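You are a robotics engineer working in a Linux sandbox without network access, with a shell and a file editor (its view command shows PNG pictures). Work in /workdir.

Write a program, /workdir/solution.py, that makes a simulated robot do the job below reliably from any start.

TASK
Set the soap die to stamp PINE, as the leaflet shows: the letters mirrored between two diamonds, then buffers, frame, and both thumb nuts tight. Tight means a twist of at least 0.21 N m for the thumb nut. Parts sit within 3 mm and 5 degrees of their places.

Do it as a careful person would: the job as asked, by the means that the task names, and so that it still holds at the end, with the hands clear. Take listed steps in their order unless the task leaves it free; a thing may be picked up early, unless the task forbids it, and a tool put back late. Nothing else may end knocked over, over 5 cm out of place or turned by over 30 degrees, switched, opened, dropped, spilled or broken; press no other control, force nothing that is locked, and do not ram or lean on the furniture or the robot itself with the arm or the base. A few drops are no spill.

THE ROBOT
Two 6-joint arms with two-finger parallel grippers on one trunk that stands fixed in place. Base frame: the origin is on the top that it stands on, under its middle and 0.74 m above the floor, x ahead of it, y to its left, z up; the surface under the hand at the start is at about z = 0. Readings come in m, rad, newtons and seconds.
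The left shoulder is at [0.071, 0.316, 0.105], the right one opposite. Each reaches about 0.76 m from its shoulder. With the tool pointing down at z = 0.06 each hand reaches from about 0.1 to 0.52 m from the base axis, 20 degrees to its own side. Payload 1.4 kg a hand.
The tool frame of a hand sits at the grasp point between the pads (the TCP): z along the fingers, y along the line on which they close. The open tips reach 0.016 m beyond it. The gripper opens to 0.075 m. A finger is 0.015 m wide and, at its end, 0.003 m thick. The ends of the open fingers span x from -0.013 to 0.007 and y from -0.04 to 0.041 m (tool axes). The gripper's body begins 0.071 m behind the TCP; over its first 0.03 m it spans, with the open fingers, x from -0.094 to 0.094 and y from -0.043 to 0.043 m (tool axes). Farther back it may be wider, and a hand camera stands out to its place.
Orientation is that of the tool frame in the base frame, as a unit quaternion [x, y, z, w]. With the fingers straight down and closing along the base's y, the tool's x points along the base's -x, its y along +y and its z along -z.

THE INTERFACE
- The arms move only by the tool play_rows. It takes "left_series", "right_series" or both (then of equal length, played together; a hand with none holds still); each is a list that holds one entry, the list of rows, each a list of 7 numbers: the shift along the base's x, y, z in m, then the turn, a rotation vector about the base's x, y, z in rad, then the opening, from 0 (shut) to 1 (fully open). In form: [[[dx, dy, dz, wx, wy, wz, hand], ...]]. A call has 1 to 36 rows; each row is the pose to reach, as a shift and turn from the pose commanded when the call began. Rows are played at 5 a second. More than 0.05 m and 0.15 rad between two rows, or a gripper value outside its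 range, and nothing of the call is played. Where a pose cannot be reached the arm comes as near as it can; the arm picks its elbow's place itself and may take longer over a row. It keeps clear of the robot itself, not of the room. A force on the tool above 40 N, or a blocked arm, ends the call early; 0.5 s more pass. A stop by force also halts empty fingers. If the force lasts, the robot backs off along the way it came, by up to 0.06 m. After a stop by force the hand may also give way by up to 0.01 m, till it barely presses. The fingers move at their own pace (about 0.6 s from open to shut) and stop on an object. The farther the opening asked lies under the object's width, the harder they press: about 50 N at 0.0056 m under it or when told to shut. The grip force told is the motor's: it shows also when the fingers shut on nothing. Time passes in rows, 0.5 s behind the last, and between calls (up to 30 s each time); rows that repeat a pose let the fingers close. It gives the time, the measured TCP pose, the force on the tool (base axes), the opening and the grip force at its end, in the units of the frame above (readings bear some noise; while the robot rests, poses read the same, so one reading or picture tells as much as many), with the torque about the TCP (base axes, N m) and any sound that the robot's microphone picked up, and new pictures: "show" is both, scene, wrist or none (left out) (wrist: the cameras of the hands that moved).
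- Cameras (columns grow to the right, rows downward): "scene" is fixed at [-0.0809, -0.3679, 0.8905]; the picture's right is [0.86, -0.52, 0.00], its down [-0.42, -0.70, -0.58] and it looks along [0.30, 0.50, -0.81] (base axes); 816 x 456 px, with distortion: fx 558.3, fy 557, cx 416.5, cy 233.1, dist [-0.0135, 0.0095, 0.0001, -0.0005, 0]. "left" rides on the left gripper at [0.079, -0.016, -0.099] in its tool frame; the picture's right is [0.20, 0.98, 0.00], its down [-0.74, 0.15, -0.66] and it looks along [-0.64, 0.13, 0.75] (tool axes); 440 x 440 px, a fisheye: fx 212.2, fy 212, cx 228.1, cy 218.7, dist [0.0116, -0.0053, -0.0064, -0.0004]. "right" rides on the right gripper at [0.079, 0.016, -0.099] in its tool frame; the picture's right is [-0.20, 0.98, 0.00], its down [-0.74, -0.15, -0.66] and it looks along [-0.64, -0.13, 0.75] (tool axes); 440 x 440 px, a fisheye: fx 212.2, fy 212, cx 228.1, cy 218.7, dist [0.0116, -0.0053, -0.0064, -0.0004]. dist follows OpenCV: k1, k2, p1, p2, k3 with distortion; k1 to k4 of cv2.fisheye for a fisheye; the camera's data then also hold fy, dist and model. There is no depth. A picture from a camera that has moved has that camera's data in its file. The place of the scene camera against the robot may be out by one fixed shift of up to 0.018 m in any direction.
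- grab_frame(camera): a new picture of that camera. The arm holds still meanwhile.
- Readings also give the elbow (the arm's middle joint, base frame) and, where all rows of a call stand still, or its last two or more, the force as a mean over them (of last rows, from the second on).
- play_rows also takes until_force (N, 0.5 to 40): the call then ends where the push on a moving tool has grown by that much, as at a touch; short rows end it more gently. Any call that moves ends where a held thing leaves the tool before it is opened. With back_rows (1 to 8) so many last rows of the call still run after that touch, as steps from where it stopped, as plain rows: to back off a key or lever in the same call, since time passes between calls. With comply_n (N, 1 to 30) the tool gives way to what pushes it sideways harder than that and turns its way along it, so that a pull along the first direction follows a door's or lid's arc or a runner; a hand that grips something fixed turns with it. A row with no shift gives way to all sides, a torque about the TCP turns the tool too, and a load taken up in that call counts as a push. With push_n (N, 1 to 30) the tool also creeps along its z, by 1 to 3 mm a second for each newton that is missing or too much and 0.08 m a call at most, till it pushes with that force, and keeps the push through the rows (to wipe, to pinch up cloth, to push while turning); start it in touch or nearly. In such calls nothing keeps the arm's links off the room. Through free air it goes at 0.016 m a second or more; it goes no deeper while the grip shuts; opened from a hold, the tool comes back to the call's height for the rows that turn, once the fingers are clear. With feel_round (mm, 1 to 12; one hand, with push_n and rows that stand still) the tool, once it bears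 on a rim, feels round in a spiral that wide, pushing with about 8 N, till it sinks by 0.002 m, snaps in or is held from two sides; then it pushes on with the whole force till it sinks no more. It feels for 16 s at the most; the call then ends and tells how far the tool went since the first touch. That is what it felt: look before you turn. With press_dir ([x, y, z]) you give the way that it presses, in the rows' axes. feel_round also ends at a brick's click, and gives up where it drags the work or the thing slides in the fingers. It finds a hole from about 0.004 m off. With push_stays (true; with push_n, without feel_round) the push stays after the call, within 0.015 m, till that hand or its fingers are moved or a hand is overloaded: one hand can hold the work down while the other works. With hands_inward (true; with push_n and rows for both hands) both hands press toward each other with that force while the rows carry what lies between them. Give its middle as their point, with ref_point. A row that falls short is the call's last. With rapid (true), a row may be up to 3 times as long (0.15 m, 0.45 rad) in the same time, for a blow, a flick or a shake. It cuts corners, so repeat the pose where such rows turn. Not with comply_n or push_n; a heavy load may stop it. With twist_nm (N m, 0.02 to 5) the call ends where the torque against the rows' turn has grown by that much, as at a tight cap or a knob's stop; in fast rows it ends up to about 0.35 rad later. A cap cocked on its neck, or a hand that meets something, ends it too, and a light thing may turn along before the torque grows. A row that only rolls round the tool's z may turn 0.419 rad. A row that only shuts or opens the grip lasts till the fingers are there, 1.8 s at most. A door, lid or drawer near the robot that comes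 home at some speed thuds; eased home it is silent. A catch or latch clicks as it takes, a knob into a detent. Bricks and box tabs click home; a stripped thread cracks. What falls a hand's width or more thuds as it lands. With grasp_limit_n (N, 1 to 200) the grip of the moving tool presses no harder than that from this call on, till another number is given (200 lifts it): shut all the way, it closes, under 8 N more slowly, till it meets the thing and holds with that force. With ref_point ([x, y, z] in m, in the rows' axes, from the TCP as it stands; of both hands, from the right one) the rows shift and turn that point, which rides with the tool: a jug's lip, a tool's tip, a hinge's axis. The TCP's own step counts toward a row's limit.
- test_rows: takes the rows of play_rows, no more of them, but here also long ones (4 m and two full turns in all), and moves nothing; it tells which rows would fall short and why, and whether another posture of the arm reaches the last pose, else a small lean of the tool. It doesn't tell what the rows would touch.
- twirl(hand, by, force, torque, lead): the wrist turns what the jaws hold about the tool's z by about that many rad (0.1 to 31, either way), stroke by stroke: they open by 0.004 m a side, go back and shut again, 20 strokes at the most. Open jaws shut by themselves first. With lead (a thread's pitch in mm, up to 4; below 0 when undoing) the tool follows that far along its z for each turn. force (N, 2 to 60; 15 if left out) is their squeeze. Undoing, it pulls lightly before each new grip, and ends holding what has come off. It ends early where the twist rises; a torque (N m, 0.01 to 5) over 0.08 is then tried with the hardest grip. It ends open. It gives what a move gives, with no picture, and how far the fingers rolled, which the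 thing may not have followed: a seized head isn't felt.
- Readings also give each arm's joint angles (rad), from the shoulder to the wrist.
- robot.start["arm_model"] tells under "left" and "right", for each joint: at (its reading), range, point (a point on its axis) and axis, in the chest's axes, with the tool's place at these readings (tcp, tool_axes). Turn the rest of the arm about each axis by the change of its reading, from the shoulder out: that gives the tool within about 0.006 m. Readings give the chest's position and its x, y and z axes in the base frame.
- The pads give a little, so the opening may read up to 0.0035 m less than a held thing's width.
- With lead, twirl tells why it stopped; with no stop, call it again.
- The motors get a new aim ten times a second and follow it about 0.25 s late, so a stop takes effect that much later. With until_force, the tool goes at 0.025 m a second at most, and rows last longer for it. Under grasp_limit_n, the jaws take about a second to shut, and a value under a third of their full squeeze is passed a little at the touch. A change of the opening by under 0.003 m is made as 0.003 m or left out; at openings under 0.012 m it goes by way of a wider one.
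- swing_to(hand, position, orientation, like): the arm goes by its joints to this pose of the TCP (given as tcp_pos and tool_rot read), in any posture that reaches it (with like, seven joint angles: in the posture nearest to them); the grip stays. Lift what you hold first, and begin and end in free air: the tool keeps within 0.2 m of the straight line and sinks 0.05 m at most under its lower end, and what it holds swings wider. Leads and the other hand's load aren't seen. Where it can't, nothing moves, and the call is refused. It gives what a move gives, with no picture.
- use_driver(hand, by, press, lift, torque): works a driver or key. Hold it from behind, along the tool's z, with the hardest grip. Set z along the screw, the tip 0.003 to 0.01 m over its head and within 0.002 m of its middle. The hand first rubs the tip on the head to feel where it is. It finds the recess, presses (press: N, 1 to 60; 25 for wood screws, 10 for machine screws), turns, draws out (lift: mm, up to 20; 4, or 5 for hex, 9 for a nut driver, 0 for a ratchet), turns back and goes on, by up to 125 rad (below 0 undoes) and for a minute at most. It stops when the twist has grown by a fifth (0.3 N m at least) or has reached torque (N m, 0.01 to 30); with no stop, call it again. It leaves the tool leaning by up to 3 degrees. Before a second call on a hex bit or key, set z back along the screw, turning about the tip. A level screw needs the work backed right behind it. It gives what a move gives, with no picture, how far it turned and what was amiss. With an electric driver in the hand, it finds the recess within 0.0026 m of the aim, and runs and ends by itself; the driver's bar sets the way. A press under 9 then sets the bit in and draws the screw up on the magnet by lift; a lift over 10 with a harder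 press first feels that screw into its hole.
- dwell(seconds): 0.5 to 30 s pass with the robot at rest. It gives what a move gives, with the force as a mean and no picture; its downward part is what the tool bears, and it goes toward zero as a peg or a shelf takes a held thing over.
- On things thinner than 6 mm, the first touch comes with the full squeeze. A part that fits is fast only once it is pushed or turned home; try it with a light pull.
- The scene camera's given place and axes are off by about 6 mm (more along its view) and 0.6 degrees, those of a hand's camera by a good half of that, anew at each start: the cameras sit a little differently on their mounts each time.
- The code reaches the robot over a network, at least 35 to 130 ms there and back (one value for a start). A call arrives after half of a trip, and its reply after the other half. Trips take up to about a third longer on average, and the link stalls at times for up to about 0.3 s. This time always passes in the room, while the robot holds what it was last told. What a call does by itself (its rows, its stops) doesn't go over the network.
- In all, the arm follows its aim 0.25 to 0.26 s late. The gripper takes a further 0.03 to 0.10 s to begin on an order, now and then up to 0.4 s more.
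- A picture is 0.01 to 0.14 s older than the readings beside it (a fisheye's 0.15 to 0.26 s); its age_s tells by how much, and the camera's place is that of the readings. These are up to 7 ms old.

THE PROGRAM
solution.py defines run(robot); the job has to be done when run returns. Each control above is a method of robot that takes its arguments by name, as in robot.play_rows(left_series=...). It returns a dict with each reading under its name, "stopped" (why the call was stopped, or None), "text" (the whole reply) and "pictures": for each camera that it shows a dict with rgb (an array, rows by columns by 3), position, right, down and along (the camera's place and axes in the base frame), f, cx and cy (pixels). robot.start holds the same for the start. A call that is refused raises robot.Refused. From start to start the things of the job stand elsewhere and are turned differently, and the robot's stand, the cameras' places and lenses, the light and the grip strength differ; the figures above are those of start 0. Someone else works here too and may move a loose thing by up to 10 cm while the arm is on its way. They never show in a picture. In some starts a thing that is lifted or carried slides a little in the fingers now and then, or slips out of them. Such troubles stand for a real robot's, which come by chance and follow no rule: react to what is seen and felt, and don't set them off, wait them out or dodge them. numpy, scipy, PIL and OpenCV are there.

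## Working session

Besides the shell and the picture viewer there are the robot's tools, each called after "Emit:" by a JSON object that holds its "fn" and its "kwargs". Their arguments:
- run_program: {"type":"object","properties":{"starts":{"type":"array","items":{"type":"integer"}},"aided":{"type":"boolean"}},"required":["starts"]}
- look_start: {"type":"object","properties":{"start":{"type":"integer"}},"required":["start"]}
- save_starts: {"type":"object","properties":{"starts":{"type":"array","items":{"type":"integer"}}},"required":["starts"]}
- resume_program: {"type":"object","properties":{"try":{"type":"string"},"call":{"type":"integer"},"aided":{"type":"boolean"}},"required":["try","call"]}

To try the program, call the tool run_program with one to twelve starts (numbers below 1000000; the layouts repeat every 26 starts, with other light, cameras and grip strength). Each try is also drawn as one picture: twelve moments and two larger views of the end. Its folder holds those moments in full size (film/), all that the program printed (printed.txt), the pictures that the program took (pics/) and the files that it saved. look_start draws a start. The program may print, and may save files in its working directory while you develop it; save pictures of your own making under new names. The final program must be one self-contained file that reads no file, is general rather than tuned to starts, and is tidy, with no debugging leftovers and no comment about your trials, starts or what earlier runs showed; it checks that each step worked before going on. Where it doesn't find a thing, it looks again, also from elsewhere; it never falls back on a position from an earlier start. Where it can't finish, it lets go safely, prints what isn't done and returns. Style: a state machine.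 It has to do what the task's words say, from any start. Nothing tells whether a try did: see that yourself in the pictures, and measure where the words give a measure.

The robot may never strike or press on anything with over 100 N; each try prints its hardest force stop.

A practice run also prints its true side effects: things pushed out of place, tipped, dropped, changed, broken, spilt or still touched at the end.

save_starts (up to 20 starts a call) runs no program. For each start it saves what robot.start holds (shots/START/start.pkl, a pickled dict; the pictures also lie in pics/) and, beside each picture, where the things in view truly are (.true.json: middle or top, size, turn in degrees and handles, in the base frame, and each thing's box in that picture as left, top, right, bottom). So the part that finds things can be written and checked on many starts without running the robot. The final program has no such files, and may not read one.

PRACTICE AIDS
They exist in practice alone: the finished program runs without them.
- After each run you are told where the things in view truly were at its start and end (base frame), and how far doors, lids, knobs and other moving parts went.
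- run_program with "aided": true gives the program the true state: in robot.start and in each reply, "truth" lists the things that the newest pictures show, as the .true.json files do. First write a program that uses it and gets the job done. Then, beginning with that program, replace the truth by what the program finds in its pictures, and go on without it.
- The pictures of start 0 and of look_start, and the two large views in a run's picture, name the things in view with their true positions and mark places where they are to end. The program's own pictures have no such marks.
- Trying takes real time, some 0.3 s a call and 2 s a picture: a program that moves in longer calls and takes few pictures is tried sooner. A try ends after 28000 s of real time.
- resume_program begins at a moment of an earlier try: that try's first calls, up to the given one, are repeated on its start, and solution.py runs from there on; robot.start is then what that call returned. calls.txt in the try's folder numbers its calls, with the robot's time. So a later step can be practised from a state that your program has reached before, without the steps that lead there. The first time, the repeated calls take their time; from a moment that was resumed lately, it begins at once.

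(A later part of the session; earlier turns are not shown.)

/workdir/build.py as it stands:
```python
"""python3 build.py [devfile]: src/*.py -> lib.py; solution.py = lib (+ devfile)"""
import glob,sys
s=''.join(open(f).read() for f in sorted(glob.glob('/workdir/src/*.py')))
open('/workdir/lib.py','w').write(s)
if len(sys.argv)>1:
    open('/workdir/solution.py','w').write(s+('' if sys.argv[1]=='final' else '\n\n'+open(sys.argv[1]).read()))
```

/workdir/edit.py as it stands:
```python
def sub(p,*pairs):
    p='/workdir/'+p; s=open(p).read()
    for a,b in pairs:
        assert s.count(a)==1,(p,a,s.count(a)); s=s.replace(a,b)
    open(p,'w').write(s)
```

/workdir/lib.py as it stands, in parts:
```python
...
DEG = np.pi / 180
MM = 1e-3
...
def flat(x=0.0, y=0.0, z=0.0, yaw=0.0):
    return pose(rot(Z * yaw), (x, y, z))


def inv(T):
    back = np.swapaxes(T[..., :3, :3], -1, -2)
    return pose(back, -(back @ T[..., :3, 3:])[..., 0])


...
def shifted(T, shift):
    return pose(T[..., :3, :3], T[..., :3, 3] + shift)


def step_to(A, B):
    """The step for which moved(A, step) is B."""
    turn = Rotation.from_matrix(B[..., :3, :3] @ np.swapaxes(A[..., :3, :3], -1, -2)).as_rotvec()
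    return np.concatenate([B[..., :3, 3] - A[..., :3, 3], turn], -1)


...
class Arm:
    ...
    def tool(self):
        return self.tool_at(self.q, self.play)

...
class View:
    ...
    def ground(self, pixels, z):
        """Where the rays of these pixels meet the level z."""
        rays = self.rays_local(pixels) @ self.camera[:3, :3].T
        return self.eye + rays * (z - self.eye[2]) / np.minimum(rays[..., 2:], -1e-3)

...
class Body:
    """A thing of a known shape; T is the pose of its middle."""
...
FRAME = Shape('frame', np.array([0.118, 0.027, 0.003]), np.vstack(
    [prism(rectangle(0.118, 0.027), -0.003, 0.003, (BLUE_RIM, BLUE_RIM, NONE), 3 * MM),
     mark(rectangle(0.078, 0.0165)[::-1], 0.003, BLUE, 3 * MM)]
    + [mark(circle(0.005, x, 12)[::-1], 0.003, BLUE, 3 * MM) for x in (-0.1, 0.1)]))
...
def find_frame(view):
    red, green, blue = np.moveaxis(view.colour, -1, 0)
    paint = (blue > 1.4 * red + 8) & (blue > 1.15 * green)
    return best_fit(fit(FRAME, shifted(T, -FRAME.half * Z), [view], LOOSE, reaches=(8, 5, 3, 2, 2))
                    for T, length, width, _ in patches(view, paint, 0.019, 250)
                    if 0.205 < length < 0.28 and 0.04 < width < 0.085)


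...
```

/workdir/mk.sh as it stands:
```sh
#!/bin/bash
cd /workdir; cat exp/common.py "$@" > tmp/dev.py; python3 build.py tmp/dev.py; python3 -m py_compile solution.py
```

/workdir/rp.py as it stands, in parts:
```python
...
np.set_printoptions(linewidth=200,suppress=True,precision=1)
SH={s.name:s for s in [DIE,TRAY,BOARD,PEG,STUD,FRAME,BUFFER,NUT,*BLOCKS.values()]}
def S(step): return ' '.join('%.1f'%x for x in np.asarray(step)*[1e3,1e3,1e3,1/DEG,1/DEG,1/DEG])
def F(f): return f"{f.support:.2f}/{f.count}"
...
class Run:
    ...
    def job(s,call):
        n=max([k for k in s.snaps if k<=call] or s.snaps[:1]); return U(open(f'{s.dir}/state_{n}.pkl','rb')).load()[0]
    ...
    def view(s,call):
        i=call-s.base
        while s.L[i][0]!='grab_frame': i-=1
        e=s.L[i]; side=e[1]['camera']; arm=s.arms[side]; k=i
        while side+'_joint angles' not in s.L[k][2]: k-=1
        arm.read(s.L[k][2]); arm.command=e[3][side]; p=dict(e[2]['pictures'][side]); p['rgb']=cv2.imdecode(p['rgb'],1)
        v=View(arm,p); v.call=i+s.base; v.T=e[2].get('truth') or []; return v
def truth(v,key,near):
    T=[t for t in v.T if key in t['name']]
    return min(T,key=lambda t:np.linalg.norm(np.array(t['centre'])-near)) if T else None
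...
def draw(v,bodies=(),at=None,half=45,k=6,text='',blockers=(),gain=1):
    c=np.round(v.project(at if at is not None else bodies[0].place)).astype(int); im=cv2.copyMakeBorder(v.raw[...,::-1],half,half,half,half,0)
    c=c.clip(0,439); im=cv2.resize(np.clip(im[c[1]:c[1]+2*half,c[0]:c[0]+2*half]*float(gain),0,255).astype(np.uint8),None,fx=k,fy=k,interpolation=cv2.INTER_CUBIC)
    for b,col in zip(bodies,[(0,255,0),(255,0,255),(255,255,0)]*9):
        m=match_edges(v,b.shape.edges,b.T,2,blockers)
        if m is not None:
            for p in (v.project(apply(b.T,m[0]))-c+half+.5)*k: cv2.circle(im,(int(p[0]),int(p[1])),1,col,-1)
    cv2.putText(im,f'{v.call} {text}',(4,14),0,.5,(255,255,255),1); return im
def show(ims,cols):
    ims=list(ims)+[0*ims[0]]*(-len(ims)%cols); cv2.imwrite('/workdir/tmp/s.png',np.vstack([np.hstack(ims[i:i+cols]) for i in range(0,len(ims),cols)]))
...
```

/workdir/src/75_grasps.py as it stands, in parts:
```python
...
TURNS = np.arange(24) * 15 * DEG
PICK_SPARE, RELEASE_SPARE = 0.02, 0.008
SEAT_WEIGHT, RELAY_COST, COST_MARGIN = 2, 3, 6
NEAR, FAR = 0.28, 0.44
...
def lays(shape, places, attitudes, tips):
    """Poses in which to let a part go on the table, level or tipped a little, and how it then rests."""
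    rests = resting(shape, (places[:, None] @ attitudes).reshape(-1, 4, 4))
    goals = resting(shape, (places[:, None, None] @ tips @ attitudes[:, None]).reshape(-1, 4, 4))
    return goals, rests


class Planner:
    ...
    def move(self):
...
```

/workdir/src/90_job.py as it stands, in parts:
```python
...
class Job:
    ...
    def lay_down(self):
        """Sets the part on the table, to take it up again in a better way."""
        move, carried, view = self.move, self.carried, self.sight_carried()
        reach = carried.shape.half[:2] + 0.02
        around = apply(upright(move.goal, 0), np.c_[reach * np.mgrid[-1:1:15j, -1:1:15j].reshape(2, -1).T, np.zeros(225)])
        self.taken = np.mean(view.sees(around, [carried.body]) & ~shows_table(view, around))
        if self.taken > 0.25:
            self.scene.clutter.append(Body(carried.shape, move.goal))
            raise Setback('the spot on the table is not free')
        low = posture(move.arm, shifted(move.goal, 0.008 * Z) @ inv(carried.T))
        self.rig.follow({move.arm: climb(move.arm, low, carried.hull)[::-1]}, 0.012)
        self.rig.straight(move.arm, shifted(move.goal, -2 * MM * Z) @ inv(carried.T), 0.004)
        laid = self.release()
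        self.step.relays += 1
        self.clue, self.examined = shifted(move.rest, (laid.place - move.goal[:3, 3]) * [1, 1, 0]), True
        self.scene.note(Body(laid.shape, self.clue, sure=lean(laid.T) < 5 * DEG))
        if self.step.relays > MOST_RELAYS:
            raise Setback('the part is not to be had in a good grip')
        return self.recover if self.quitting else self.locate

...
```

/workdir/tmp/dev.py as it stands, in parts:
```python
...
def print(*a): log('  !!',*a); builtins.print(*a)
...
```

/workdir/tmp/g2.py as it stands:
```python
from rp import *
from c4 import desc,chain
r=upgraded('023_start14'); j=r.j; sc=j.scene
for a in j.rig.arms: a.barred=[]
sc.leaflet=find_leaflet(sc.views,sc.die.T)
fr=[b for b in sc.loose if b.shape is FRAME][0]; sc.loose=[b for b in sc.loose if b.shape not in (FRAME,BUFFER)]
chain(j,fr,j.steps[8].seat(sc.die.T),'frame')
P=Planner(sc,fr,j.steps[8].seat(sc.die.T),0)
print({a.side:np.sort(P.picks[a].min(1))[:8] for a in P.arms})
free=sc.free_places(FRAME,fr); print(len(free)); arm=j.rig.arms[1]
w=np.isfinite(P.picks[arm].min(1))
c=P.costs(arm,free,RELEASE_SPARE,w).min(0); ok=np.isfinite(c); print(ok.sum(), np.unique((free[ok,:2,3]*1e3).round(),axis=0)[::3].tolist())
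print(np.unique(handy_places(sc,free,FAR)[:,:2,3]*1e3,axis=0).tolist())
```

```bash
cd /workdir && cat > tmp/ed.py <<'EOF'
from edit import sub
sub('src/75_grasps.py',
("""    \"\"\"Poses in which to let a part go on the table, level or tipped a little, and how it then rests.\"\"\"
""","""    \"\"\"Poses in which to let a part go just over the table, level or tipped a little, and how it then rests.\"\"\"
"""),
("    return goals, rests\n","    return shifted(goals, LAYING_GAP * Z), rests\n"),
("PICK_SPARE, RELEASE_SPARE = 0.02, 0.008\n","PICK_SPARE, RELEASE_SPARE, LAYING_GAP = 0.02, 0.008, 0.003\n"))
sub('src/90_job.py',("shifted(move.goal, 0.008 * Z) @ inv(carried.T))","shifted(move.goal, 0.005 * Z) @ inv(carried.T))"),
("shifted(move.goal, -2 * MM * Z) @ inv(carried.T), 0.004)","shifted(move.goal, -(LAYING_GAP + 2 * MM) * Z) @ inv(carried.T), 0.004)"))
EOF
./py tmp/ed.py && python3 build.py && ./py tmp/g2.py | cut -c1-200
```

```text
frame 0 0.7s right RELAY cost 18.6 w 0.054 tilt 38/38 [ 649. -331.   17.]->[ 300. -220.    6.] lean 0 rest 0
frame 1 0.2s right final cost 3.4 w 0.054 tilt 0/0 [ 300. -220.    3.]->[ 369. -126.   35.] lean 0 rest 
{'left': array([inf, inf, inf, inf, inf, inf, inf, inf]), 'right': array([5.7, 5.8, 6. , 9.3, 9.3, 9.4, inf, inf])}
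1948
0 []
[[180.0, -159.99999999999997], [220.0, -159.99999999999997], [220.0, -120.0], [260.0, -180.0], [260.0, -139.99999999999997], [300.0, -180.0], [400.0, -500.0], [400.0, -20.000000000000018], [420.0, -45
```

```bash
cd /workdir && ./mk.sh exp/dev.py && cp solution.py tmp/sol_025.py
```

```text
(no output)
```

Emit:
{"fn": "run_program", "kwargs": {"starts": [16,17,20,21,22,24,25,1,4,5,13,14], "aided": true}}

```text
start 16: the program ran to its end; ended at 1163 s after 635 calls; force stops 0; side effects: none; picture: runs/025_start16/film.png
truly, at the start (base frame, m): letter n type block middle [0.181, 0.085, 0.019], turned -52.0 degrees; diamond type block middle [0.213, 0.039, 0.019], turned -57.0 degrees; letter p type block middle [0.246, -0.007, 0.019], turned 123.0 degrees; letter e type block middle [0.264, 0.075, 0.019], turned -59.0 degrees; letter i type block middle [0.296, 0.029, 0.019], turned -54.0 degrees; diamond type block middle [0.347, 0.065, 0.019], turned -51.0 degrees; die frame middle [0.4, -0.574, 0.017], turned -93.0 degrees; rubber buffer middle [0.25, -0.444, 0.014], turned -113.0 degrees; rubber buffer middle [0.228, -0.496, 0.014], turned -113.0 degrees; thumb nut middle [0.207, -0.548, 0.016], turned -113.0 degrees; thumb nut middle [0.185, -0.599, 0.016], turned -113.0 degrees; soap die leaflet middle [0.582, -0.383, 0.133], turned -88.0 degrees; letter t type block middle [0.282, 0.156, 0.019], turned 126.0 degrees; letter h type block middle [0.314, 0.11, 0.019], turned -58.0 degrees; letter l type block middle [0.232, 0.12, 0.019], turned -53.0 degrees; tall cup middle [0.67, 0.3, 0.048], turned -90.0 degrees
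truly, at the end (base frame, m): letter n type block middle [0.32, -0.237, 0.026], turned -90.0 degrees; diamond type block middle [0.32, -0.185, 0.026], turned -90.0 degrees; letter p type block middle [0.32, -0.289, 0.026], turned -91.0 degrees; letter e type block middle [0.32, -0.211, 0.026], turned -90.0 degrees; letter i type block middle [0.32, -0.263, 0.026], turned -90.0 degrees; diamond type block middle [0.32, -0.315, 0.026], turned -90.0 degrees; die frame middle [0.32, -0.25, 0.035], turned -90.0 degrees; thumb nut middle [0.32, -0.15, 0.046], turned -12.0 degrees; thumb nut middle [0.32, -0.35, 0.046], turned -117.0 degrees; peg board middle [0.217, -0.521, 0.008], turned -113.0 degrees; frame rest middle [0.402, -0.574, 0.007], turned -93.0 degrees; letter t type block middle [0.282, 0.156, 0.019], turned 126.0 degrees; letter l type block middle [0.232, 0.12, 0.019], turned -53.0 degrees; letter h type block middle [0.314, 0.11, 0.019], turned -58.0 degrees; soap die leaflet middle [0.582, -0.383, 0.133], turned -88.0 degrees; type tray middle [0.264, 0.075, 0.006], turned -55.0 degrees
The die is set, and both thumb nuts are tight.

start 17: the program ran to its end; ended at 1228 s after 703 calls; force stops 0; side effects: none; picture: runs/025_start17/film.png
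truly, at the start (base frame, m): letter n type block middle [0.144, 0.056, 0.019], turned -54.0 degrees; diamond type block middle [0.175, 0.009, 0.019], turned -59.0 degrees; letter p type block middle [0.206, -0.038, 0.019], turned 121.0 degrees; letter e type block middle [0.227, 0.043, 0.019], turned -61.0 degrees; letter i type block middle [0.258, -0.003, 0.019], turned -56.0 degrees; diamond type block middle [0.309, 0.031, 0.019], turned -53.0 degrees; die frame middle [0.369, -0.579, 0.017], turned -92.0 degrees; rubber buffer middle [0.278, -0.53, 0.014], turned -110.0 degrees; rubber buffer middle [0.259, -0.582, 0.014], turned -110.0 degrees; thumb nut middle [0.239, -0.635, 0.016], turned -110.0 degrees; thumb nut middle [0.221, -0.709, 0.016], turned -120.0 degrees; soap die leaflet middle [0.567, -0.294, 0.133], turned -102.0 degrees; letter t type block middle [0.248, 0.124, 0.019], turned 124.0 degrees; letter h type block middle [0.279, 0.078, 0.019], turned -60.0 degrees; tall cup middle [0.67, 0.3, 0.048], turned -90.0 degrees; letter l type block middle [0.196, 0.09, 0.019], turned -55.0 degrees
truly, at the end (base frame, m): letter n type block middle [0.32, -0.237, 0.026], turned -90.0 degrees; diamond type block middle [0.32, -0.315, 0.026], turned -90.0 degrees; letter p type block middle [0.32, -0.289, 0.026], turned -90.0 degrees; letter e type block middle [0.32, -0.211, 0.026], turned -90.0 degrees; letter i type block middle [0.32, -0.263, 0.026], turned -90.0 degrees; diamond type block middle [0.32, -0.185, 0.026], turned -90.0 degrees; die frame middle [0.32, -0.249, 0.035], turned -90.0 degrees; rubber buffer middle [0.319, -0.15, 0.026], turned -6.0 degrees; thumb nut middle [0.32, -0.15, 0.046], turned 7.0 degrees; thumb nut middle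 [0.32, -0.35, 0.046], turned -81.0 degrees; peg board middle [0.247, -0.609, 0.008], turned -110.0 degrees; frame rest middle [0.368, -0.579, 0.007], turned -92.0 degrees; letter t type block middle [0.248, 0.124, 0.019], turned 124.0 degrees; letter l type block middle [0.196, 0.09, 0.019], turned -55.0 degrees; soap die leaflet middle [0.567, -0.294, 0.133], turned -102.0 degrees; letter h type block middle [0.279, 0.078, 0.019], turned -60.0 degrees
The die is set, and both thumb nuts are tight.

start 20: the program ran to its end; ended at 1564 s after 981 calls; force stops 0; side effects: none; picture: runs/025_start20/film.png
truly, at the start (base frame, m): letter n type block middle [0.188, 0.096, 0.019], turned -81.0 degrees; diamond type block middle [0.194, 0.04, 0.019], turned -86.0 degrees; letter p type block middle [0.2, -0.016, 0.019], turned 94.0 degrees; letter e type block middle [0.256, 0.047, 0.019], turned -88.0 degrees; diamond type block middle [0.323, -0.002, 0.019], turned -80.0 degrees; die frame middle [0.338, -0.559, 0.017], turned -77.0 degrees; rubber buffer middle [0.151, -0.485, 0.014], turned -73.0 degrees; rubber buffer middle [0.168, -0.539, 0.014], turned -73.0 degrees; thumb nut middle [0.184, -0.592, 0.016], turned -73.0 degrees; thumb nut middle [0.205, -0.678, 0.012], turned -149.0 degrees; soap die leaflet middle [0.589, -0.318, 0.133], turned -89.0 degrees; letter t type block middle [0.311, 0.109, 0.019], turned 97.0 degrees; letter l type block middle [0.249, 0.103, 0.019], turned -82.0 degrees; letter h type block middle [0.317, 0.054, 0.019], turned -87.0 degrees; tall cup middle [0.67, 0.3, 0.048], turned -90.0 degrees; frame rest middle [0.338, -0.559, 0.007], turned -77.0 degrees
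truly, at the end (base frame, m): letter n type block middle [0.32, -0.237, 0.026], turned -90.0 degrees; diamond type block middle [0.32, -0.315, 0.026], turned -90.0 degrees; letter p type block middle [0.32, -0.289, 0.026], turned -90.0 degrees; letter e type block middle [0.32, -0.211, 0.026], turned -90.0 degrees; letter i type block middle [0.32, -0.263, 0.026], turned -90.0 degrees; diamond type block middle [0.32, -0.185, 0.026], turned -90.0 degrees; die frame middle [0.32, -0.249, 0.035], turned -90.0 degrees; thumb nut middle [0.32, -0.15, 0.046], turned 69.0 degrees; thumb nut middle [0.32, -0.35, 0.046], turned 69.0 degrees; peg board middle [0.177, -0.565, 0.008], turned -73.0 degrees; frame rest middle [0.338, -0.559, 0.007], turned -77.0 degrees; letter l type block middle [0.249, 0.103, 0.019], turned -82.0 degrees; letter t type block middle [0.311, 0.109, 0.019], turned 97.0 degrees; soap die leaflet middle [0.589, -0.318, 0.133], turned -89.0 degrees; letter h type block middle [0.317, 0.054, 0.019], turned -87.0 degrees; type tray middle [0.256, 0.047, 0.006], turned -84.0 degrees
right thumb nut: stopped in row 5 (right hand): the held thing left the tool; the commanded pose is now the measured one
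right thumb nut: stopped in row 9 (right hand): the held thing left the tool; the commanded pose is now the measured one
right thumb nut: the fingers do not get round the part
The die is set, and both thumb nuts are tight.

start 21: the program ran to its end; ended at 1385 s after 775 calls; force stops 0; side effects: none; picture: runs/025_start21/film.png
truly, at the start (base frame, m): letter n type block middle [0.15, 0.011, 0.019], turned -58.0 degrees; diamond type block middle [0.178, -0.038, 0.019], turned -63.0 degrees; letter p type block middle [0.206, -0.086, 0.019], turned 117.0 degrees; letter e type block middle [0.232, -0.007, 0.019], turned -65.0 degrees; letter i type block middle [0.26, -0.056, 0.019], turned -60.0 degrees; diamond type block middle [0.313, -0.025, 0.019], turned -57.0 degrees; die frame middle [0.326, -0.551, 0.017], turned -113.0 degrees; rubber buffer middle [0.106, -0.524, 0.014], turned -104.0 degrees; rubber buffer middle [0.112, -0.565, 0.014], turned -136.0 degrees; thumb nut middle [0.08, -0.633, 0.016], turned -104.0 degrees; thumb nut middle [0.067, -0.687, 0.016], turned -104.0 degrees; soap die leaflet middle [0.579, -0.429, 0.133], turned -94.0 degrees; tall cup middle [0.62, 0.25, 0.048], turned -90.0 degrees; letter t type block middle [0.258, 0.072, 0.019], turned 120.0 degrees; frame rest middle [0.326, -0.551, 0.007], turned -113.0 degrees; letter h type block middle [0.286, 0.023, 0.019], turned -64.0 degrees
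truly, at the end (base frame, m): letter n type block middle [0.27, -0.287, 0.026], turned -90.0 degrees; diamond type block middle [0.27, -0.365, 0.026], turned -90.0 degrees; letter p type block middle [0.27, -0.339, 0.026], turned -90.0 degrees; letter e type block middle [0.27, -0.261, 0.026], turned -91.0 degrees; letter i type block middle [0.27, -0.313, 0.026], turned -90.0 degrees; diamond type block middle [0.27, -0.235, 0.026], turned -91.0 degrees; die frame middle [0.27, -0.299, 0.035], turned -90.0 degrees; thumb nut middle [0.27, -0.2, 0.045], turned 47.0 degrees; thumb nut middle [0.27, -0.4, 0.045], turned -88.0 degrees; frame rest middle [0.326, -0.551, 0.007], turned -113.0 degrees; peg board middle [0.087, -0.605, 0.008], turned -104.0 degrees; soap die leaflet middle [0.579, -0.429, 0.133], turned -94.0 degrees; letter t type block middle [0.258, 0.072, 0.019], turned 120.0 degrees; letter l type block middle [0.204, 0.042, 0.019], turned -59.0 degrees; letter h type block middle [0.286, 0.023, 0.019], turned -64.0 degrees; type tray middle [0.232, -0.007, 0.006], turned -61.0 degrees
The die is set, and both thumb nuts are tight.

start 22: the program ran to its end; ended at 1344 s after 724 calls; force stops 0; side effects: none; picture: runs/025_start22/film.png
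truly, at the start (base frame, m): letter n type block middle [0.142, -0.004, 0.019], turned -54.0 degrees; diamond type block middle [0.173, -0.052, 0.019], turned -59.0 degrees; letter e type block middle [0.225, -0.018, 0.019], turned -61.0 degrees; letter i type block middle [0.255, -0.065, 0.019], turned -56.0 degrees; diamond type block middle [0.307, -0.031, 0.019], turned -53.0 degrees; die frame middle [0.432, -0.567, 0.017], turned -101.0 degrees; rubber buffer middle [0.173, -0.478, 0.014], turned -66.0 degrees; rubber buffer middle [0.196, -0.529, 0.014], turned -66.0 degrees; thumb nut middle [0.218, -0.58, 0.016], turned -66.0 degrees; thumb nut middle [0.235, -0.644, 0.016], turned -49.0 degrees; soap die leaflet middle [0.607, -0.259, 0.133], turned -89.0 degrees; tall cup middle [0.67, 0.3, 0.048], turned -90.0 degrees; letter t type block middle [0.247, 0.063, 0.019], turned 124.0 degrees; frame rest middle [0.432, -0.567, 0.007], turned -101.0 degrees; letter h type block middle [0.277, 0.016, 0.019], turned -60.0 degrees; peg board middle [0.207, -0.554, 0.008], turned -66.0 degrees
truly, at the end (base frame, m): letter n type block middle [0.32, -0.237, 0.026], turned -90.0 degrees; diamond type block middle [0.32, -0.315, 0.026], turned -90.0 degrees; letter p type block middle [0.32, -0.289, 0.026], turned -90.0 degrees; letter e type block middle [0.32, -0.211, 0.026], turned -90.0 degrees; letter i type block middle [0.32, -0.263, 0.026], turned -90.0 degrees; diamond type block middle [0.32, -0.185, 0.026], turned -90.0 degrees; die frame middle [0.32, -0.249, 0.035], turned -90.0 degrees; rubber buffer middle [0.321, -0.15, 0.026], turned 51.0 degrees; rubber buffer middle [0.32, -0.349, 0.026], turned -56.0 degrees; thumb nut middle [0.32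, -0.15, 0.046], turned 50.0 degrees; thumb nut middle [0.32, -0.35, 0.045], turned -72.0 degrees; peg board middle [0.208, -0.553, 0.008], turned -66.0 degrees; frame rest middle [0.434, -0.568, 0.007], turned -101.0 degrees; letter t type block middle [0.247, 0.063, 0.019], turned 124.0 degrees; soap die leaflet middle [0.607, -0.259, 0.133], turned -89.0 degrees; letter l type block middle [0.195, 0.029, 0.019], turned -55.0 degrees
The die is set, and both thumb nuts are tight.

start 24: the program ran to its end; ended at 1912 s after 1378 calls; force stops 0; side effects: none; picture: runs/025_start24/film.png
truly, at the start (base frame, m): letter n type block middle [0.19, 0.476, 0.019], turned -67.0 degrees; diamond type block middle [0.209, 0.423, 0.019], turned -72.0 degrees; letter p type block middle [0.228, 0.371, 0.019], turned 108.0 degrees; letter e type block middle [0.267, 0.445, 0.019], turned -74.0 degrees; letter i type block middle [0.287, 0.392, 0.019], turned -69.0 degrees; diamond type block middle [0.345, 0.413, 0.019], turned -66.0 degrees; die frame middle [0.372, -0.195, 0.017], turned -101.0 degrees; rubber buffer middle [0.26, -0.063, 0.014], turned -90.0 degrees; rubber buffer middle [0.26, -0.119, 0.014], turned -90.0 degrees; thumb nut middle [0.245, -0.211, 0.016], turned 71.0 degrees; thumb nut middle [0.182, -0.157, 0.008], turned 77.0 degrees; frame rest middle [0.372, -0.195, 0.007], turned -101.0 degrees; letter l type block middle [0.248, 0.497, 0.019], turned -68.0 degrees; letter t type block middle [0.306, 0.519, 0.019], turned 111.0 degrees; type tray middle [0.267, 0.445, 0.006], turned -70.0 degrees; letter h type block middle [0.326, 0.466, 0.019], turned -73.0 degrees
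truly, at the end (base frame, m): letter n type block middle [0.32, 0.163, 0.026], turned -90.0 degrees; diamond type block middle [0.32, 0.085, 0.026], turned -90.0 degrees; letter p type block middle [0.32, 0.111, 0.026], turned -90.0 degrees; letter e type block middle [0.32, 0.189, 0.026], turned -90.0 degrees; letter i type block middle [0.32, 0.137, 0.026], turned -90.0 degrees; diamond type block middle [0.32, 0.215, 0.026], turned -90.0 degrees; die frame middle [0.32, 0.149, 0.035], turned -90.0 degrees; thumb nut middle [0.32, 0.05, 0.046], turned 122.0 degrees; thumb nut middle [0.32, 0.25, 0.046], turned 24.0 degrees; type tray middle [0.267, 0.445, 0.006], turned -70.0 degrees; letter l type block middle [0.248, 0.497, 0.019], turned -68.0 degrees; letter h type block middle [0.326, 0.466, 0.019], turned -73.0 degrees; letter t type block middle [0.306, 0.519, 0.019], turned 111.0 degrees; frame rest middle [0.372, -0.195, 0.007], turned -101.0 degrees; peg board middle [0.26, -0.148, 0.008], turned -90.0 degrees; herb soap bar middle [0.65, -0.37, 0.018], turned -82.0 degrees
The die is set, and both thumb nuts are tight.

start 25: the program ran to its end; ended at 1348 s after 712 calls; force stops 0; side effects: none; picture: runs/025_start25/film.png
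truly, at the start (base frame, m): letter n type block middle [0.207, 0.103, 0.019], turned -121.0 degrees; diamond type block middle [0.176, 0.057, 0.019], turned -126.0 degrees; letter p type block middle [0.145, 0.01, 0.019], turned 54.0 degrees; letter e type block middle [0.228, 0.022, 0.019], turned -128.0 degrees; letter i type block middle [0.197, -0.024, 0.019], turned -123.0 degrees; diamond type block middle [0.248, -0.059, 0.019], turned -120.0 degrees; die frame middle [0.435, -0.559, 0.017], turned -89.0 degrees; rubber buffer middle [0.221, -0.432, 0.014], turned -121.0 degrees; rubber buffer middle [0.192, -0.48, 0.014], turned -121.0 degrees; thumb nut middle [0.163, -0.528, 0.016], turned -121.0 degrees; thumb nut middle [0.134, -0.576, 0.016], turned -121.0 degrees; soap die leaflet middle [0.571, -0.165, 0.133], turned -92.0 degrees; tall cup middle [0.67, 0.3, 0.048], turned -90.0 degrees; letter l type block middle [0.259, 0.069, 0.019], turned -122.0 degrees; frame rest middle [0.435, -0.559, 0.007], turned -89.0 degrees; letter t type block middle [0.31, 0.035, 0.019], turned 57.0 degrees
truly, at the end (base frame, m): letter n type block middle [0.32, -0.237, 0.026], turned -90.0 degrees; diamond type block middle [0.32, -0.315, 0.026], turned -90.0 degrees; letter p type block middle [0.32, -0.289, 0.026], turned -90.0 degrees; letter e type block middle [0.32, -0.211, 0.026], turned -90.0 degrees; letter i type block middle [0.32, -0.263, 0.026], turned -90.0 degrees; diamond type block middle [0.32, -0.185, 0.026], turned -90.0 degrees; die frame middle [0.32, -0.25, 0.035], turned -90.0 degrees; rubber buffer middle [0.319, -0.15, 0.026], turned -31.0 degrees; rubber buffer middle [0.319, -0.35, 0.026], turned -135.0 degrees; thumb nut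 middle [0.32, -0.15, 0.045], turned -29.0 degrees; thumb nut middle [0.32, -0.35, 0.046], turned -112.0 degrees; peg board middle [0.177, -0.504, 0.008], turned -121.0 degrees; frame rest middle [0.435, -0.559, 0.007], turned -89.0 degrees; letter l type block middle [0.259, 0.069, 0.019], turned -122.0 degrees; letter t type block middle [0.31, 0.035, 0.019], turned 57.0 degrees; soap die leaflet middle [0.571, -0.165, 0.133], turned -92.0 degrees
left thumb nut: the nut does not get tight
The die is set, and both thumb nuts are tight.

start 1: the program ran to its end; ended at 1194 s after 634 calls; force stops 0; side effects: none; picture: runs/025_start1/film.png
truly, at the start (base frame, m): letter n type block middle [0.196, 0.075, 0.019], turned -99.0 degrees; diamond type block middle [0.185, 0.02, 0.019], turned -104.0 degrees; letter p type block middle [0.173, -0.035, 0.019], turned 76.0 degrees; letter e type block middle [0.246, 0.007, 0.019], turned -106.0 degrees; letter i type block middle [0.234, -0.048, 0.019], turned -101.0 degrees; diamond type block middle [0.295, -0.061, 0.019], turned -98.0 degrees; die frame middle [0.237, -0.646, 0.017], turned -100.0 degrees; rubber buffer middle [0.002, -0.502, 0.014], turned -65.0 degrees; rubber buffer middle [0.026, -0.553, 0.014], turned -65.0 degrees; thumb nut middle [0.05, -0.603, 0.016], turned -65.0 degrees; thumb nut middle [0.074, -0.654, 0.016], turned -65.0 degrees; soap die leaflet middle [0.474, -0.398, 0.133], turned -101.0 degrees; tall cup middle [0.57, 0.25, 0.048], turned -90.0 degrees; letter h type block middle [0.306, -0.006, 0.019], turned -105.0 degrees; letter t type block middle [0.318, 0.049, 0.019], turned 79.0 degrees; type tray middle [0.246, 0.007, 0.006], turned -102.0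 degrees
truly, at the end (base frame, m): letter n type block middle [0.22, -0.287, 0.026], turned -90.0 degrees; diamond type block middle [0.22, -0.365, 0.026], turned -90.0 degrees; letter p type block middle [0.22, -0.339, 0.026], turned -91.0 degrees; letter e type block middle [0.22, -0.261, 0.026], turned -90.0 degrees; letter i type block middle [0.22, -0.313, 0.026], turned -90.0 degrees; diamond type block middle [0.22, -0.235, 0.026], turned -91.0 degrees; die frame middle [0.219, -0.299, 0.035], turned -90.0 degrees; thumb nut middle [0.22, -0.2, 0.046], turned 55.0 degrees; thumb nut middle [0.22, -0.4, 0.046], turned -68.0 degrees; soap die leaflet middle [0.474, -0.398, 0.133], turned -101.0 degrees; frame rest middle [0.239, -0.647, 0.007], turned -100.0 degrees; peg board middle [0.039, -0.577, 0.008], turned -65.0 degrees; letter l type block middle [0.257, 0.062, 0.019], turned -100.0 degrees; tall cup middle [0.57, 0.25, 0.048], turned -90.0 degrees; letter t type block middle [0.318, 0.049, 0.019], turned 79.0 degrees; type tray middle [0.246, 0.007, 0.006], turned -102.0 degrees
The die is set, and both thumb nuts are tight.

start 4: the program ran to its end; ended at 1518 s after 892 calls; force stops 0; side effects: none; picture: runs/025_start4/film.png
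truly, at the start (base frame, m): letter n type block middle [0.19, 0.527, 0.019], turned -95.0 degrees; diamond type block middle [0.182, 0.472, 0.019], turned -100.0 degrees; letter p type block middle [0.175, 0.416, 0.019], turned 80.0 degrees; letter e type block middle [0.244, 0.463, 0.019], turned -102.0 degrees; letter i type block middle [0.236, 0.408, 0.019], turned -97.0 degrees; diamond type block middle [0.298, 0.4, 0.019], turned -94.0 degrees; die frame middle [0.415, -0.173, 0.017], turned -125.0 degrees; rubber buffer middle [0.123, -0.017, 0.014], turned -111.0 degrees; rubber buffer middle [0.147, -0.076, 0.014], turned -86.0 degrees; thumb nut middle [0.151, -0.131, 0.016], turned -86.0 degrees; thumb nut middle [0.153, -0.221, 0.012], turned 15.0 degrees; letter l type block middle [0.251, 0.519, 0.019], turned -96.0 degrees; type tray middle [0.244, 0.463, 0.006], turned -98.0 degrees; frame rest middle [0.415, -0.173, 0.007], turned -125.0 degrees; letter t type block middle [0.313, 0.511, 0.019], turned 83.0 degrees; letter h type block middle [0.305, 0.455, 0.019], turned -101.0 degrees
truly, at the end (base frame, m): letter n type block middle [0.32, 0.163, 0.026], turned -90.0 degrees; diamond type block middle [0.32, 0.085, 0.026], turned -90.0 degrees; letter p type block middle [0.32, 0.111, 0.026], turned -90.0 degrees; letter e type block middle [0.32, 0.189, 0.026], turned -90.0 degrees; letter i type block middle [0.32, 0.137, 0.026], turned -91.0 degrees; diamond type block middle [0.32, 0.215, 0.026], turned -90.0 degrees; die frame middle [0.32, 0.15, 0.035], turned -90.0 degrees; thumb nut middle [0.32, 0.25, 0.046], turned -73.0 degrees; thumb nut middle [0.32, 0.05, 0.046], turned -10.0 degrees; letter h type block middle [0.305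, 0.455, 0.019], turned -101.0 degrees; type tray middle [0.244, 0.463, 0.006], turned -98.0 degrees; letter l type block middle [0.251, 0.519, 0.019], turned -96.0 degrees; letter t type block middle [0.313, 0.511, 0.019], turned 83.0 degrees; frame rest middle [0.415, -0.173, 0.007], turned -125.0 degrees; peg board middle [0.148, -0.103, 0.008], turned -86.0 degrees; soap die leaflet middle [0.532, 0.202, 0.133], turned -106.0 degrees
The die is set, and both thumb nuts are tight.

start 5: the program ran to its end; ended at 775 s after 421 calls; force stops 0; side effects: none; picture: runs/025_start5/film.png
truly, at the start (base frame, m): letter n type block middle [0.196, 0.653, 0.019], turned -122.0 degrees; diamond type block middle [0.164, 0.607, 0.019], turned -127.0 degrees; letter p type block middle [0.132, 0.561, 0.019], turned 53.0 degrees; letter e type block middle [0.215, 0.571, 0.019], turned -129.0 degrees; letter i type block middle [0.183, 0.525, 0.019], turned -124.0 degrees; diamond type block middle [0.234, 0.49, 0.019], turned -121.0 degrees; die frame middle [0.447, -0.058, 0.017], turned -86.0 degrees; rubber buffer middle [0.228, 0.002, 0.014], turned -74.0 degrees; rubber buffer middle [0.243, -0.052, 0.014], turned -74.0 degrees; thumb nut middle [0.259, -0.106, 0.016], turned -74.0 degrees; thumb nut middle [0.266, -0.182, 0.016], turned 110.0 degrees; frame rest middle [0.447, -0.058, 0.007], turned -86.0 degrees; herb soap bar middle [0.65, -0.27, 0.018], turned -82.0 degrees; soap die leaflet middle [0.621, 0.112, 0.133], turned -93.0 degrees; peg board middle [0.251, -0.079, 0.008], turned -74.0 degrees; letter h type block middle [0.266, 0.536, 0.019], turned -128.0 degrees
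truly, at the end (base frame, m): letter n type block middle [0.32, 0.263, 0.026], turned -90.0 degrees; diamond type block middle [0.32, 0.185, 0.026], turned -90.0 degrees; letter p type block middle [0.32, 0.211, 0.026], turned -90.0 degrees; letter e type block middle [0.32, 0.289, 0.026], turned -90.0 degrees; letter i type block middle [0.32, 0.237, 0.026], turned -90.0 degrees; diamond type block middle [0.32, 0.315, 0.026], turned -90.0 degrees; die frame middle [0.447, -0.058, 0.017], turned -86.0 degrees; rubber buffer middle [0.32, 0.349, 0.026], turned 48.0 degrees; rubber buffer middle [0.32, 0.15, 0.026], turned -60.0 degrees; thumb nut middle [0.259, -0.106, 0.016], turned -74.0 degrees; thumb nut middle [0.266, -0.182, 0.016], turned 110.0 degrees; letter h type block middle [0.266, 0.536, 0.019], turned -128.0 degrees; type tray middle [0.215, 0.571, 0.006], turned -125.0 degrees; letter t type block middle [0.298, 0.582, 0.019], turned 56.0 degrees; peg board middle [0.251, -0.079, 0.008], turned -74.0 degrees; frame rest middle [0.447, -0.058, 0.007], turned -86.0 degrees
frame: the part is not where it was
frame: the part is not where it was
frame: the part is not where it was
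frame: the part is not where it was
frame: the part is not where it was
frame: the part is not where it was
frame: the part is not where it was
frame: the part is not where it was
frame: the part is not where it was
frame: the part is not where it was
frame: the fingers do not get round the part
frame: the part is not where it was
Not done: frame, left thumb nut, right thumb nut, tightening the left thumb nut, tightening the right thumb nut.

start 13: the program ran to its end; ended at 1581 s after 936 calls; force stops 0; side effects: none; picture: runs/025_start13/film.png
truly, at the start (base frame, m): letter n type block middle [0.157, 0.58, 0.019], turned -86.0 degrees; diamond type block middle [0.159, 0.524, 0.019], turned -91.0 degrees; letter p type block middle [0.16, 0.468, 0.019], turned 89.0 degrees; letter e type block middle [0.221, 0.525, 0.019], turned -93.0 degrees; letter i type block middle [0.222, 0.469, 0.019], turned -88.0 degrees; diamond type block middle [0.284, 0.471, 0.019], turned -85.0 degrees; die frame middle [0.501, 0.013, 0.017], turned -58.0 degrees; rubber buffer middle [0.231, 0.103, 0.014], turned -89.0 degrees; rubber buffer middle [0.232, 0.047, 0.014], turned -89.0 degrees; thumb nut middle [0.232, -0.009, 0.016], turned -89.0 degrees; thumb nut middle [0.215, -0.069, 0.016], turned -17.0 degrees; soap die leaflet middle [0.585, 0.372, 0.133], turned -96.0 degrees; letter h type block middle [0.283, 0.527, 0.019], turned -92.0 degrees; herb soap bar middle [0.65, -0.27, 0.018], turned -82.0 degrees; type tray middle [0.221, 0.525, 0.006], turned -89.0 degrees; frame rest middle [0.501, 0.013, 0.007], turned -58.0 degrees
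truly, at the end (base frame, m): letter n type block middle [0.32, 0.263, 0.026], turned -90.0 degrees; diamond type block middle [0.32, 0.185, 0.026], turned -90.0 degrees; letter p type block middle [0.32, 0.211, 0.026], turned -90.0 degrees; letter e type block middle [0.32, 0.289, 0.026], turned -90.0 degrees; letter i type block middle [0.32, 0.237, 0.026], turned -90.0 degrees; diamond type block middle [0.32, 0.315, 0.026], turned -90.0 degrees; die frame middle [0.32, 0.251, 0.035], turned -90.0 degrees; thumb nut middle [0.32, 0.35, 0.046], turned 49.0 degrees; thumb nut middle [0.32, 0.15, 0.045], turned -42.0 degrees; letter h type block middle [0.283, 0.527, 0.019], turned -92.0 degrees; type tray middle [0.221, 0.525, 0.006], turned -89.0 degrees; letter l type block middle [0.219, 0.581, 0.019], turned -87.0 degrees; letter t type block middle [0.281, 0.583, 0.019], turned 92.0 degrees; soap die leaflet middle [0.585, 0.372, 0.133], turned -96.0 degrees; peg board middle [0.232, 0.019, 0.008], turned -89.0 degrees; herb soap bar middle [0.65, -0.27, 0.018], turned -82.0 degrees
frame: the part is not where it was
frame: the part is not where it was
frame: the part is not where it was
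frame: the part is not where it was
frame: the part is not where it was
frame: the part is not where it was
The die is set, and both thumb nuts are tight.

start 14: the program ran to its end; ended at 1581 s after 988 calls; force stops 0; side effects: none; picture: runs/025_start14/film.png
truly, at the start (base frame, m): letter n type block middle [0.119, 0.074, 0.019], turned -25.0 degrees; diamond type block middle [0.168, 0.047, 0.019], turned -30.0 degrees; letter p type block middle [0.218, 0.021, 0.019], turned 150.0 degrees; letter e type block middle [0.198, 0.102, 0.019], turned -32.0 degrees; letter i type block middle [0.247, 0.076, 0.019], turned -27.0 degrees; diamond type block middle [0.276, 0.13, 0.019], turned -24.0 degrees; die frame middle [0.636, -0.33, 0.017], turned -51.0 degrees; rubber buffer middle [0.37, -0.349, 0.014], turned 46.0 degrees; rubber buffer middle [0.421, -0.354, 0.014], turned -58.0 degrees; thumb nut middle [0.491, -0.382, 0.016], turned -12.0 degrees; thumb nut middle [0.546, -0.393, 0.016], turned -12.0 degrees; peg board middle [0.463, -0.376, 0.008], turned -12.0 degrees; letter h type block middle [0.227, 0.157, 0.019], turned -31.0 degrees; letter t type block middle [0.177, 0.183, 0.019], turned 153.0 degrees; frame rest middle [0.636, -0.33, 0.007], turned -51.0 degrees; tall cup middle [0.226, 0.509, 0.048], turned -45.0 degrees
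truly, at the end (base frame, m): letter n type block middle [0.358, -0.118, 0.026], turned -45.0 degrees; diamond type block middle [0.322, -0.082, 0.026], turned -45.0 degrees; letter p type block middle [0.395, -0.154, 0.026], turned -45.0 degrees; letter e type block middle [0.34, -0.099, 0.026], turned -45.0 degrees; letter i type block middle [0.376, -0.137, 0.026], turned -45.0 degrees; diamond type block middle [0.414, -0.173, 0.026], turned -45.0 degrees; die frame middle [0.368, -0.128, 0.035], turned -45.0 degrees; rubber buffer middle [0.297, -0.056, 0.026], turned 157.0 degrees; rubber buffer middle [0.439, -0.198, 0.026], turned -49.0 degrees; thumb nut middle [0.297, -0.057, 0.045], turned 38.0 degrees; thumb nut middle [0.438, -0.198, 0.046], turned 5.0 degrees; tall cup middle [0.226, 0.509, 0.048], turned -45.0 degrees; peg board middle [0.461, -0.376, 0.008], turned -12.0 degrees; letter t type block middle [0.177, 0.183, 0.019], turned 153.0 degrees; letter h type block middle [0.227, 0.157, 0.019], turned -31.0 degrees; letter l type block middle [0.148, 0.128, 0.019], turned -26.0 degrees
The die is set, and both thumb nuts are tight.
```

```bash
cd /workdir; grep -E "frame|take_stock" runs/025_start5/log.txt | grep -v "!!\|recover" | cut -c1-170 | head -30; echo; grep -E "frame" runs/025_start13/log.txt | grep -v "!!\|recover" | cut -c1-170 | head -24
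```

```text
68 125s P in pock take_stock die[320,250,10] fra[448,-58,17] dia[234,491,19] I[183,527,19] H[266,537,19] P[132,562,19] E[215,573,19] T[299,584,19] dia[164,609,19] L[247,6
330 531s frame plan left final cost 3.5 lean -15 x -22 [448,-58,17]->[320,250,35] j6 -42 -82
332 535s frame reach FAILED 0.15/334 off 6.2 6.5 0.1 -0.0 -0.0 0.6
335 546s frame search ['[449,-59,17]']
338 551s frame plan left final cost 3.5 lean -15 x -22 [449,-59,17]->[320,250,35] j6 -42 -82
340 558s frame reach FAILED 0.12/329 off 9.0 6.4 -0.1 0.3 0.0 1.7
343 570s frame search ['[449,-58,17]']
346 575s frame plan left final cost 3.5 lean -15 x -22 [449,-58,17]->[320,250,35] j6 -42 -82
348 582s frame reach FAILED 0.10/306 off -3.3 1.2 0.1 -0.2 -0.0 -4.5
351 593s frame search ['[449,-58,17]']
354 600s frame plan left final cost 3.5 lean -15 x -22 [449,-58,17]->[320,250,35] j6 -42 -82
356 607s frame reach FAILED 0.22/338 off 3.7 -12.1 0.2 -0.3 -0.0 0.2
359 619s frame search ['[449,-58,17]']
362 624s frame plan left final cost 3.5 lean -15 x -22 [449,-58,17]->[320,250,35] j6 -41 -82
364 631s frame reach FAILED 0.08/285 off -1.2 5.3 -0.1 0.1 0.0 1.2
367 642s frame search ['[449,-58,17]']
370 647s frame plan left final cost 3.5 lean -15 x -22 [449,-58,17]->[320,250,35] j6 -42 -82
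372 654s frame reach FAILED 0.13/338 off 6.0 -11.7 0.2 -0.3 -0.1 5.4
375 666s frame search ['[449,-58,17]']
378 671s frame plan left final cost 3.5 lean -15 x -22 [449,-58,17]->[320,250,35] j6 -42 -82
380 678s frame reach FAILED 0.12/331 off 7.9 6.0 -0.1 0.1 0.0 1.8
383 689s frame search ['[449,-58,17]']
386 694s frame plan left final cost 3.5 lean -15 x -22 [449,-58,17]->[320,250,35] j6 -42 -82
388 701s frame reach FAILED 0.19/338 off 2.5 -8.0 0.2 -0.3 -0.0 0.3
391 712s frame search ['[449,-58,17]']
394 717s frame plan left final cost 3.5 lean -15 x -22 [449,-58,17]->[320,250,35] j6 -42 -82
396 724s frame reach FAILED 0.40/338 off 8.2 -12.9 0.2 0.1 0.0 -0.2
398 724s frame plan left final cost 2.9 lean -15 x -2 [457,-71,28]->[320,250,35] j6 -39 -77
400 727s frame reach FAILED 0.39/327 off -7.0 -8.8 -2.4 4.9 -1.2 -0.1
402 727s frame plan left final cost 3.5 lean -15 x -22 [449,-60,17]->[320,250,35] j6 -42 -82

312 476s frame plan left final cost 2.7 lean -15 x -2 [502,13,17]->[320,248,35] j6 -24 -79
314 480s frame reach FAILED 0.15/328 off 3.7 -3.2 0.1 -0.1 -0.1 0.9
316 482s frame search ['[503,13,17]']
318 482s frame plan left final cost 2.7 lean -15 x -2 [503,13,17]->[320,248,35] j6 -24 -79
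320 485s frame reach FAILED 0.34/338 off 9.3 -6.1 0.5 0.0 -0.1 0.2
323 486s frame plan left final cost 2.8 lean -15 x -2 [510,9,26]->[320,248,35] j6 -23 -79
327 491s frame reach FAILED 0.08/312 off -0.8 1.3 -0.0 0.1 0.0 -0.2
330 493s frame plan left final cost 3.6 lean -15 x -22 [515,3,21]->[320,248,35] j6 -24 -84
334 500s frame reach FAILED 0.10/338 off -0.5 -2.9 0.7 -0.1 -0.6 -0.1
337 504s frame search ['[500,15,12]']
339 504s frame plan left final cost 2.7 lean -15 x -2 [500,15,12]->[320,248,35] j6 -24 -79
341 507s frame reach FAILED 0.21/310 off 4.9 12.4 -0.1 0.1 0.1 1.8
343 509s frame search ['[493,19,3]']
345 509s frame plan left final cost 4.6 lean -15 x -4 [493,19,3]->[320,248,35] j6 -24 -80
347 514s frame reach FAILED 0.29/329 off 2.2 8.4 0.1 -0.1 0.0 0.4
349 514s frame plan left final cost 3.6 lean -15 x -22 [507,8,17]->[320,248,35] j6 -24 -84
357 527s frame reach -0.6 1.1 -0.0 0.2 0.2 -0.0 0.52/338 moved -3.3 3.0 0.4 0.2 -0.1 0.1
360 531s frame grasp held 0.8 0.0 0.3 0.0 0.0 0.0 0.70/338 open 0.0533 F 55.2
367 539s frame aim miss -2.2 -0.0 24.6 0.3 0.3 -0.3
373 548s frame feel_height 0.1 drift -0.2 -0.2 0.0 0.0 -0.0 -0.0
381 561s frame check 0.88/250 off 0.7 1.0 -0.1 0.1 -0.6 0.2 [([320, 251, 35], -90.0, 0)]
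```

```bash
cd /workdir && cat > tmp/g4.py <<'EOF'
from rp import *
ims=[]
for n,calls in (('025_start5',(332,340)),('025_start13',(314,327))):
    r=Run(n); j=r.job(calls[0]); sc=j.scene; fr=[b for b in sc.loose if b.shape is FRAME][0]
    for c in calls:
        v=r.view(c); t=truth(v,'die frame',fr.place); T=flat(*t['centre'],t['yaw']*DEG)
        print(n,c,v.arm.side,(v.tool[:3,3]*1e3).round(),t['centre'],t['yaw'],(v.q/DEG).round())
        f=find_frame(v); print('  find',f and (F(f),S(step_to(T,f.T))))
        ims.append(draw(v,[Body(FRAME,T)],at=v.ground(v.centre,.02),half=220,k=1.4))
show(ims,2)
EOF
./py tmp/g4.py
```

```text
Traceback (most recent call last):
  File "/workdir/tmp/g4.py", line 4, in <module>
    r=Run(n); j=r.job(calls[0]); sc=j.scene; fr=[b for b in sc.loose if b.shape is FRAME][0]
  File "/workdir/rp.py", line 13, in __init__
    s.snaps=sorted(int(re.findall(r'state_(\d+)',f)[0]) for f in glob.glob(s.dir+'/state_*.pkl')); s.j=s.job(0); s.arms={a.side:a for a in s.j.rig.arms}
                                                                                                       ~~~~~^^^
  File "/workdir/rp.py", line 15, in job
    n=max([k for k in s.snaps if k<=call] or s.snaps[:1]); return U(open(f'{s.dir}/state_{n}.pkl','rb')).load()[0]
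                                                                  ~~~~~~~~~~~~~~~~~~~~~~~~~~~~~~~~~~~~~~~~~~~^^
  File "/workdir/rp.py", line 9, in persistent_load
    def persistent_load(s,k): return SH[k[1]] if k[0]=='shape' else None if k[0]=='rec' else getattr(lib,k[1],lib.Job)
                                     ~~^^^^^^
KeyError: 'leaflet'
```

View /workdir/tmp/s.png

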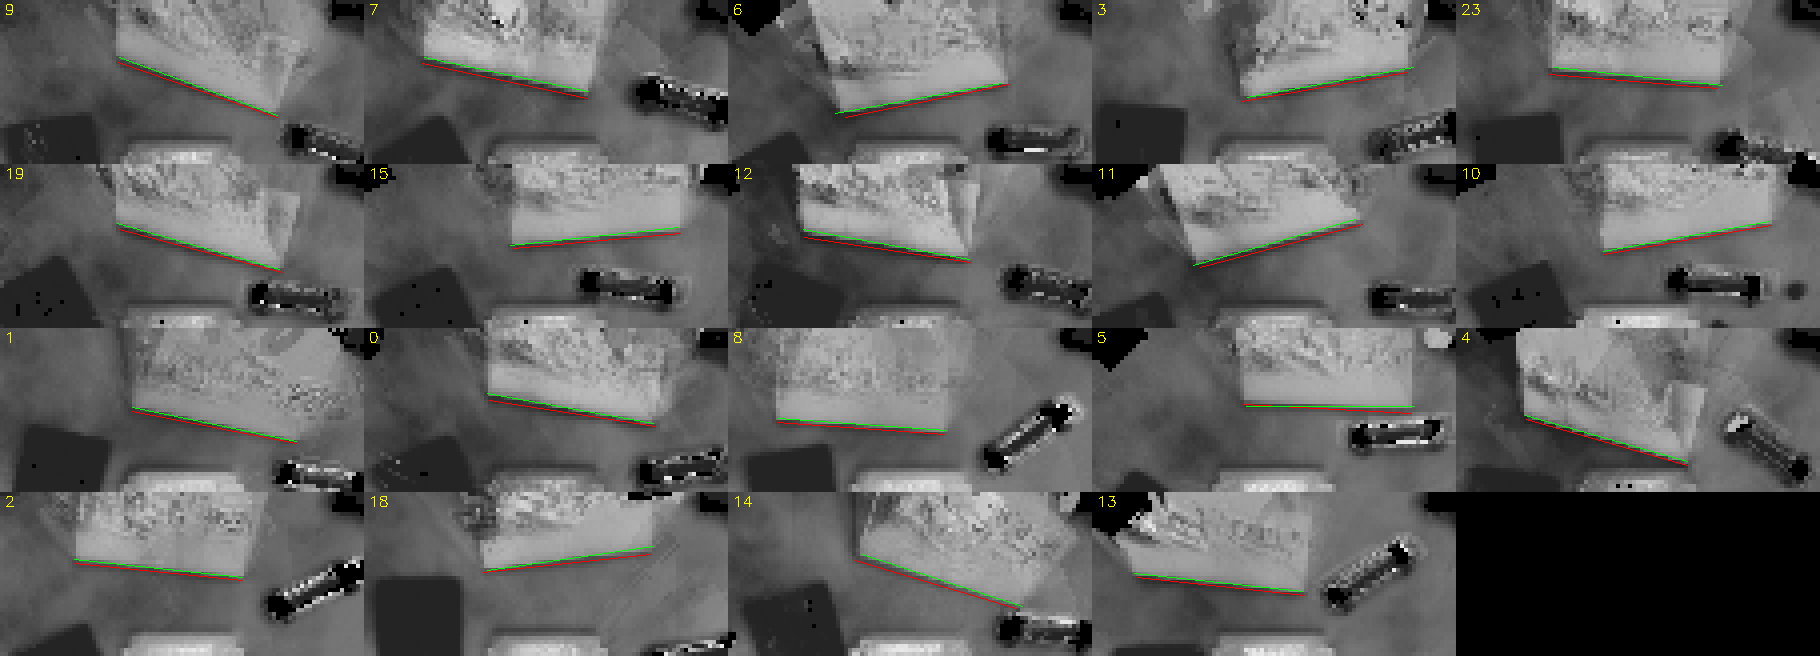

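```bash
cd /workdir && sed -i 's/\[DIE,TRAY,BOARD,PEG/[LEAFLET,DIE,TRAY,BOARD,PEG/' rp.py exp/common.py && ./py tmp/g4.py
```

```text
Traceback (most recent call last):
  File "/workdir/tmp/g4.py", line 4, in <module>
    r=Run(n); j=r.job(calls[0]); sc=j.scene; fr=[b for b in sc.loose if b.shape is FRAME][0]
                                                ~~~~~~~~~~~~~~~~~~~~~~~~~~~~~~~~~~~~~~~~~^^^
IndexError: list index out of range
```

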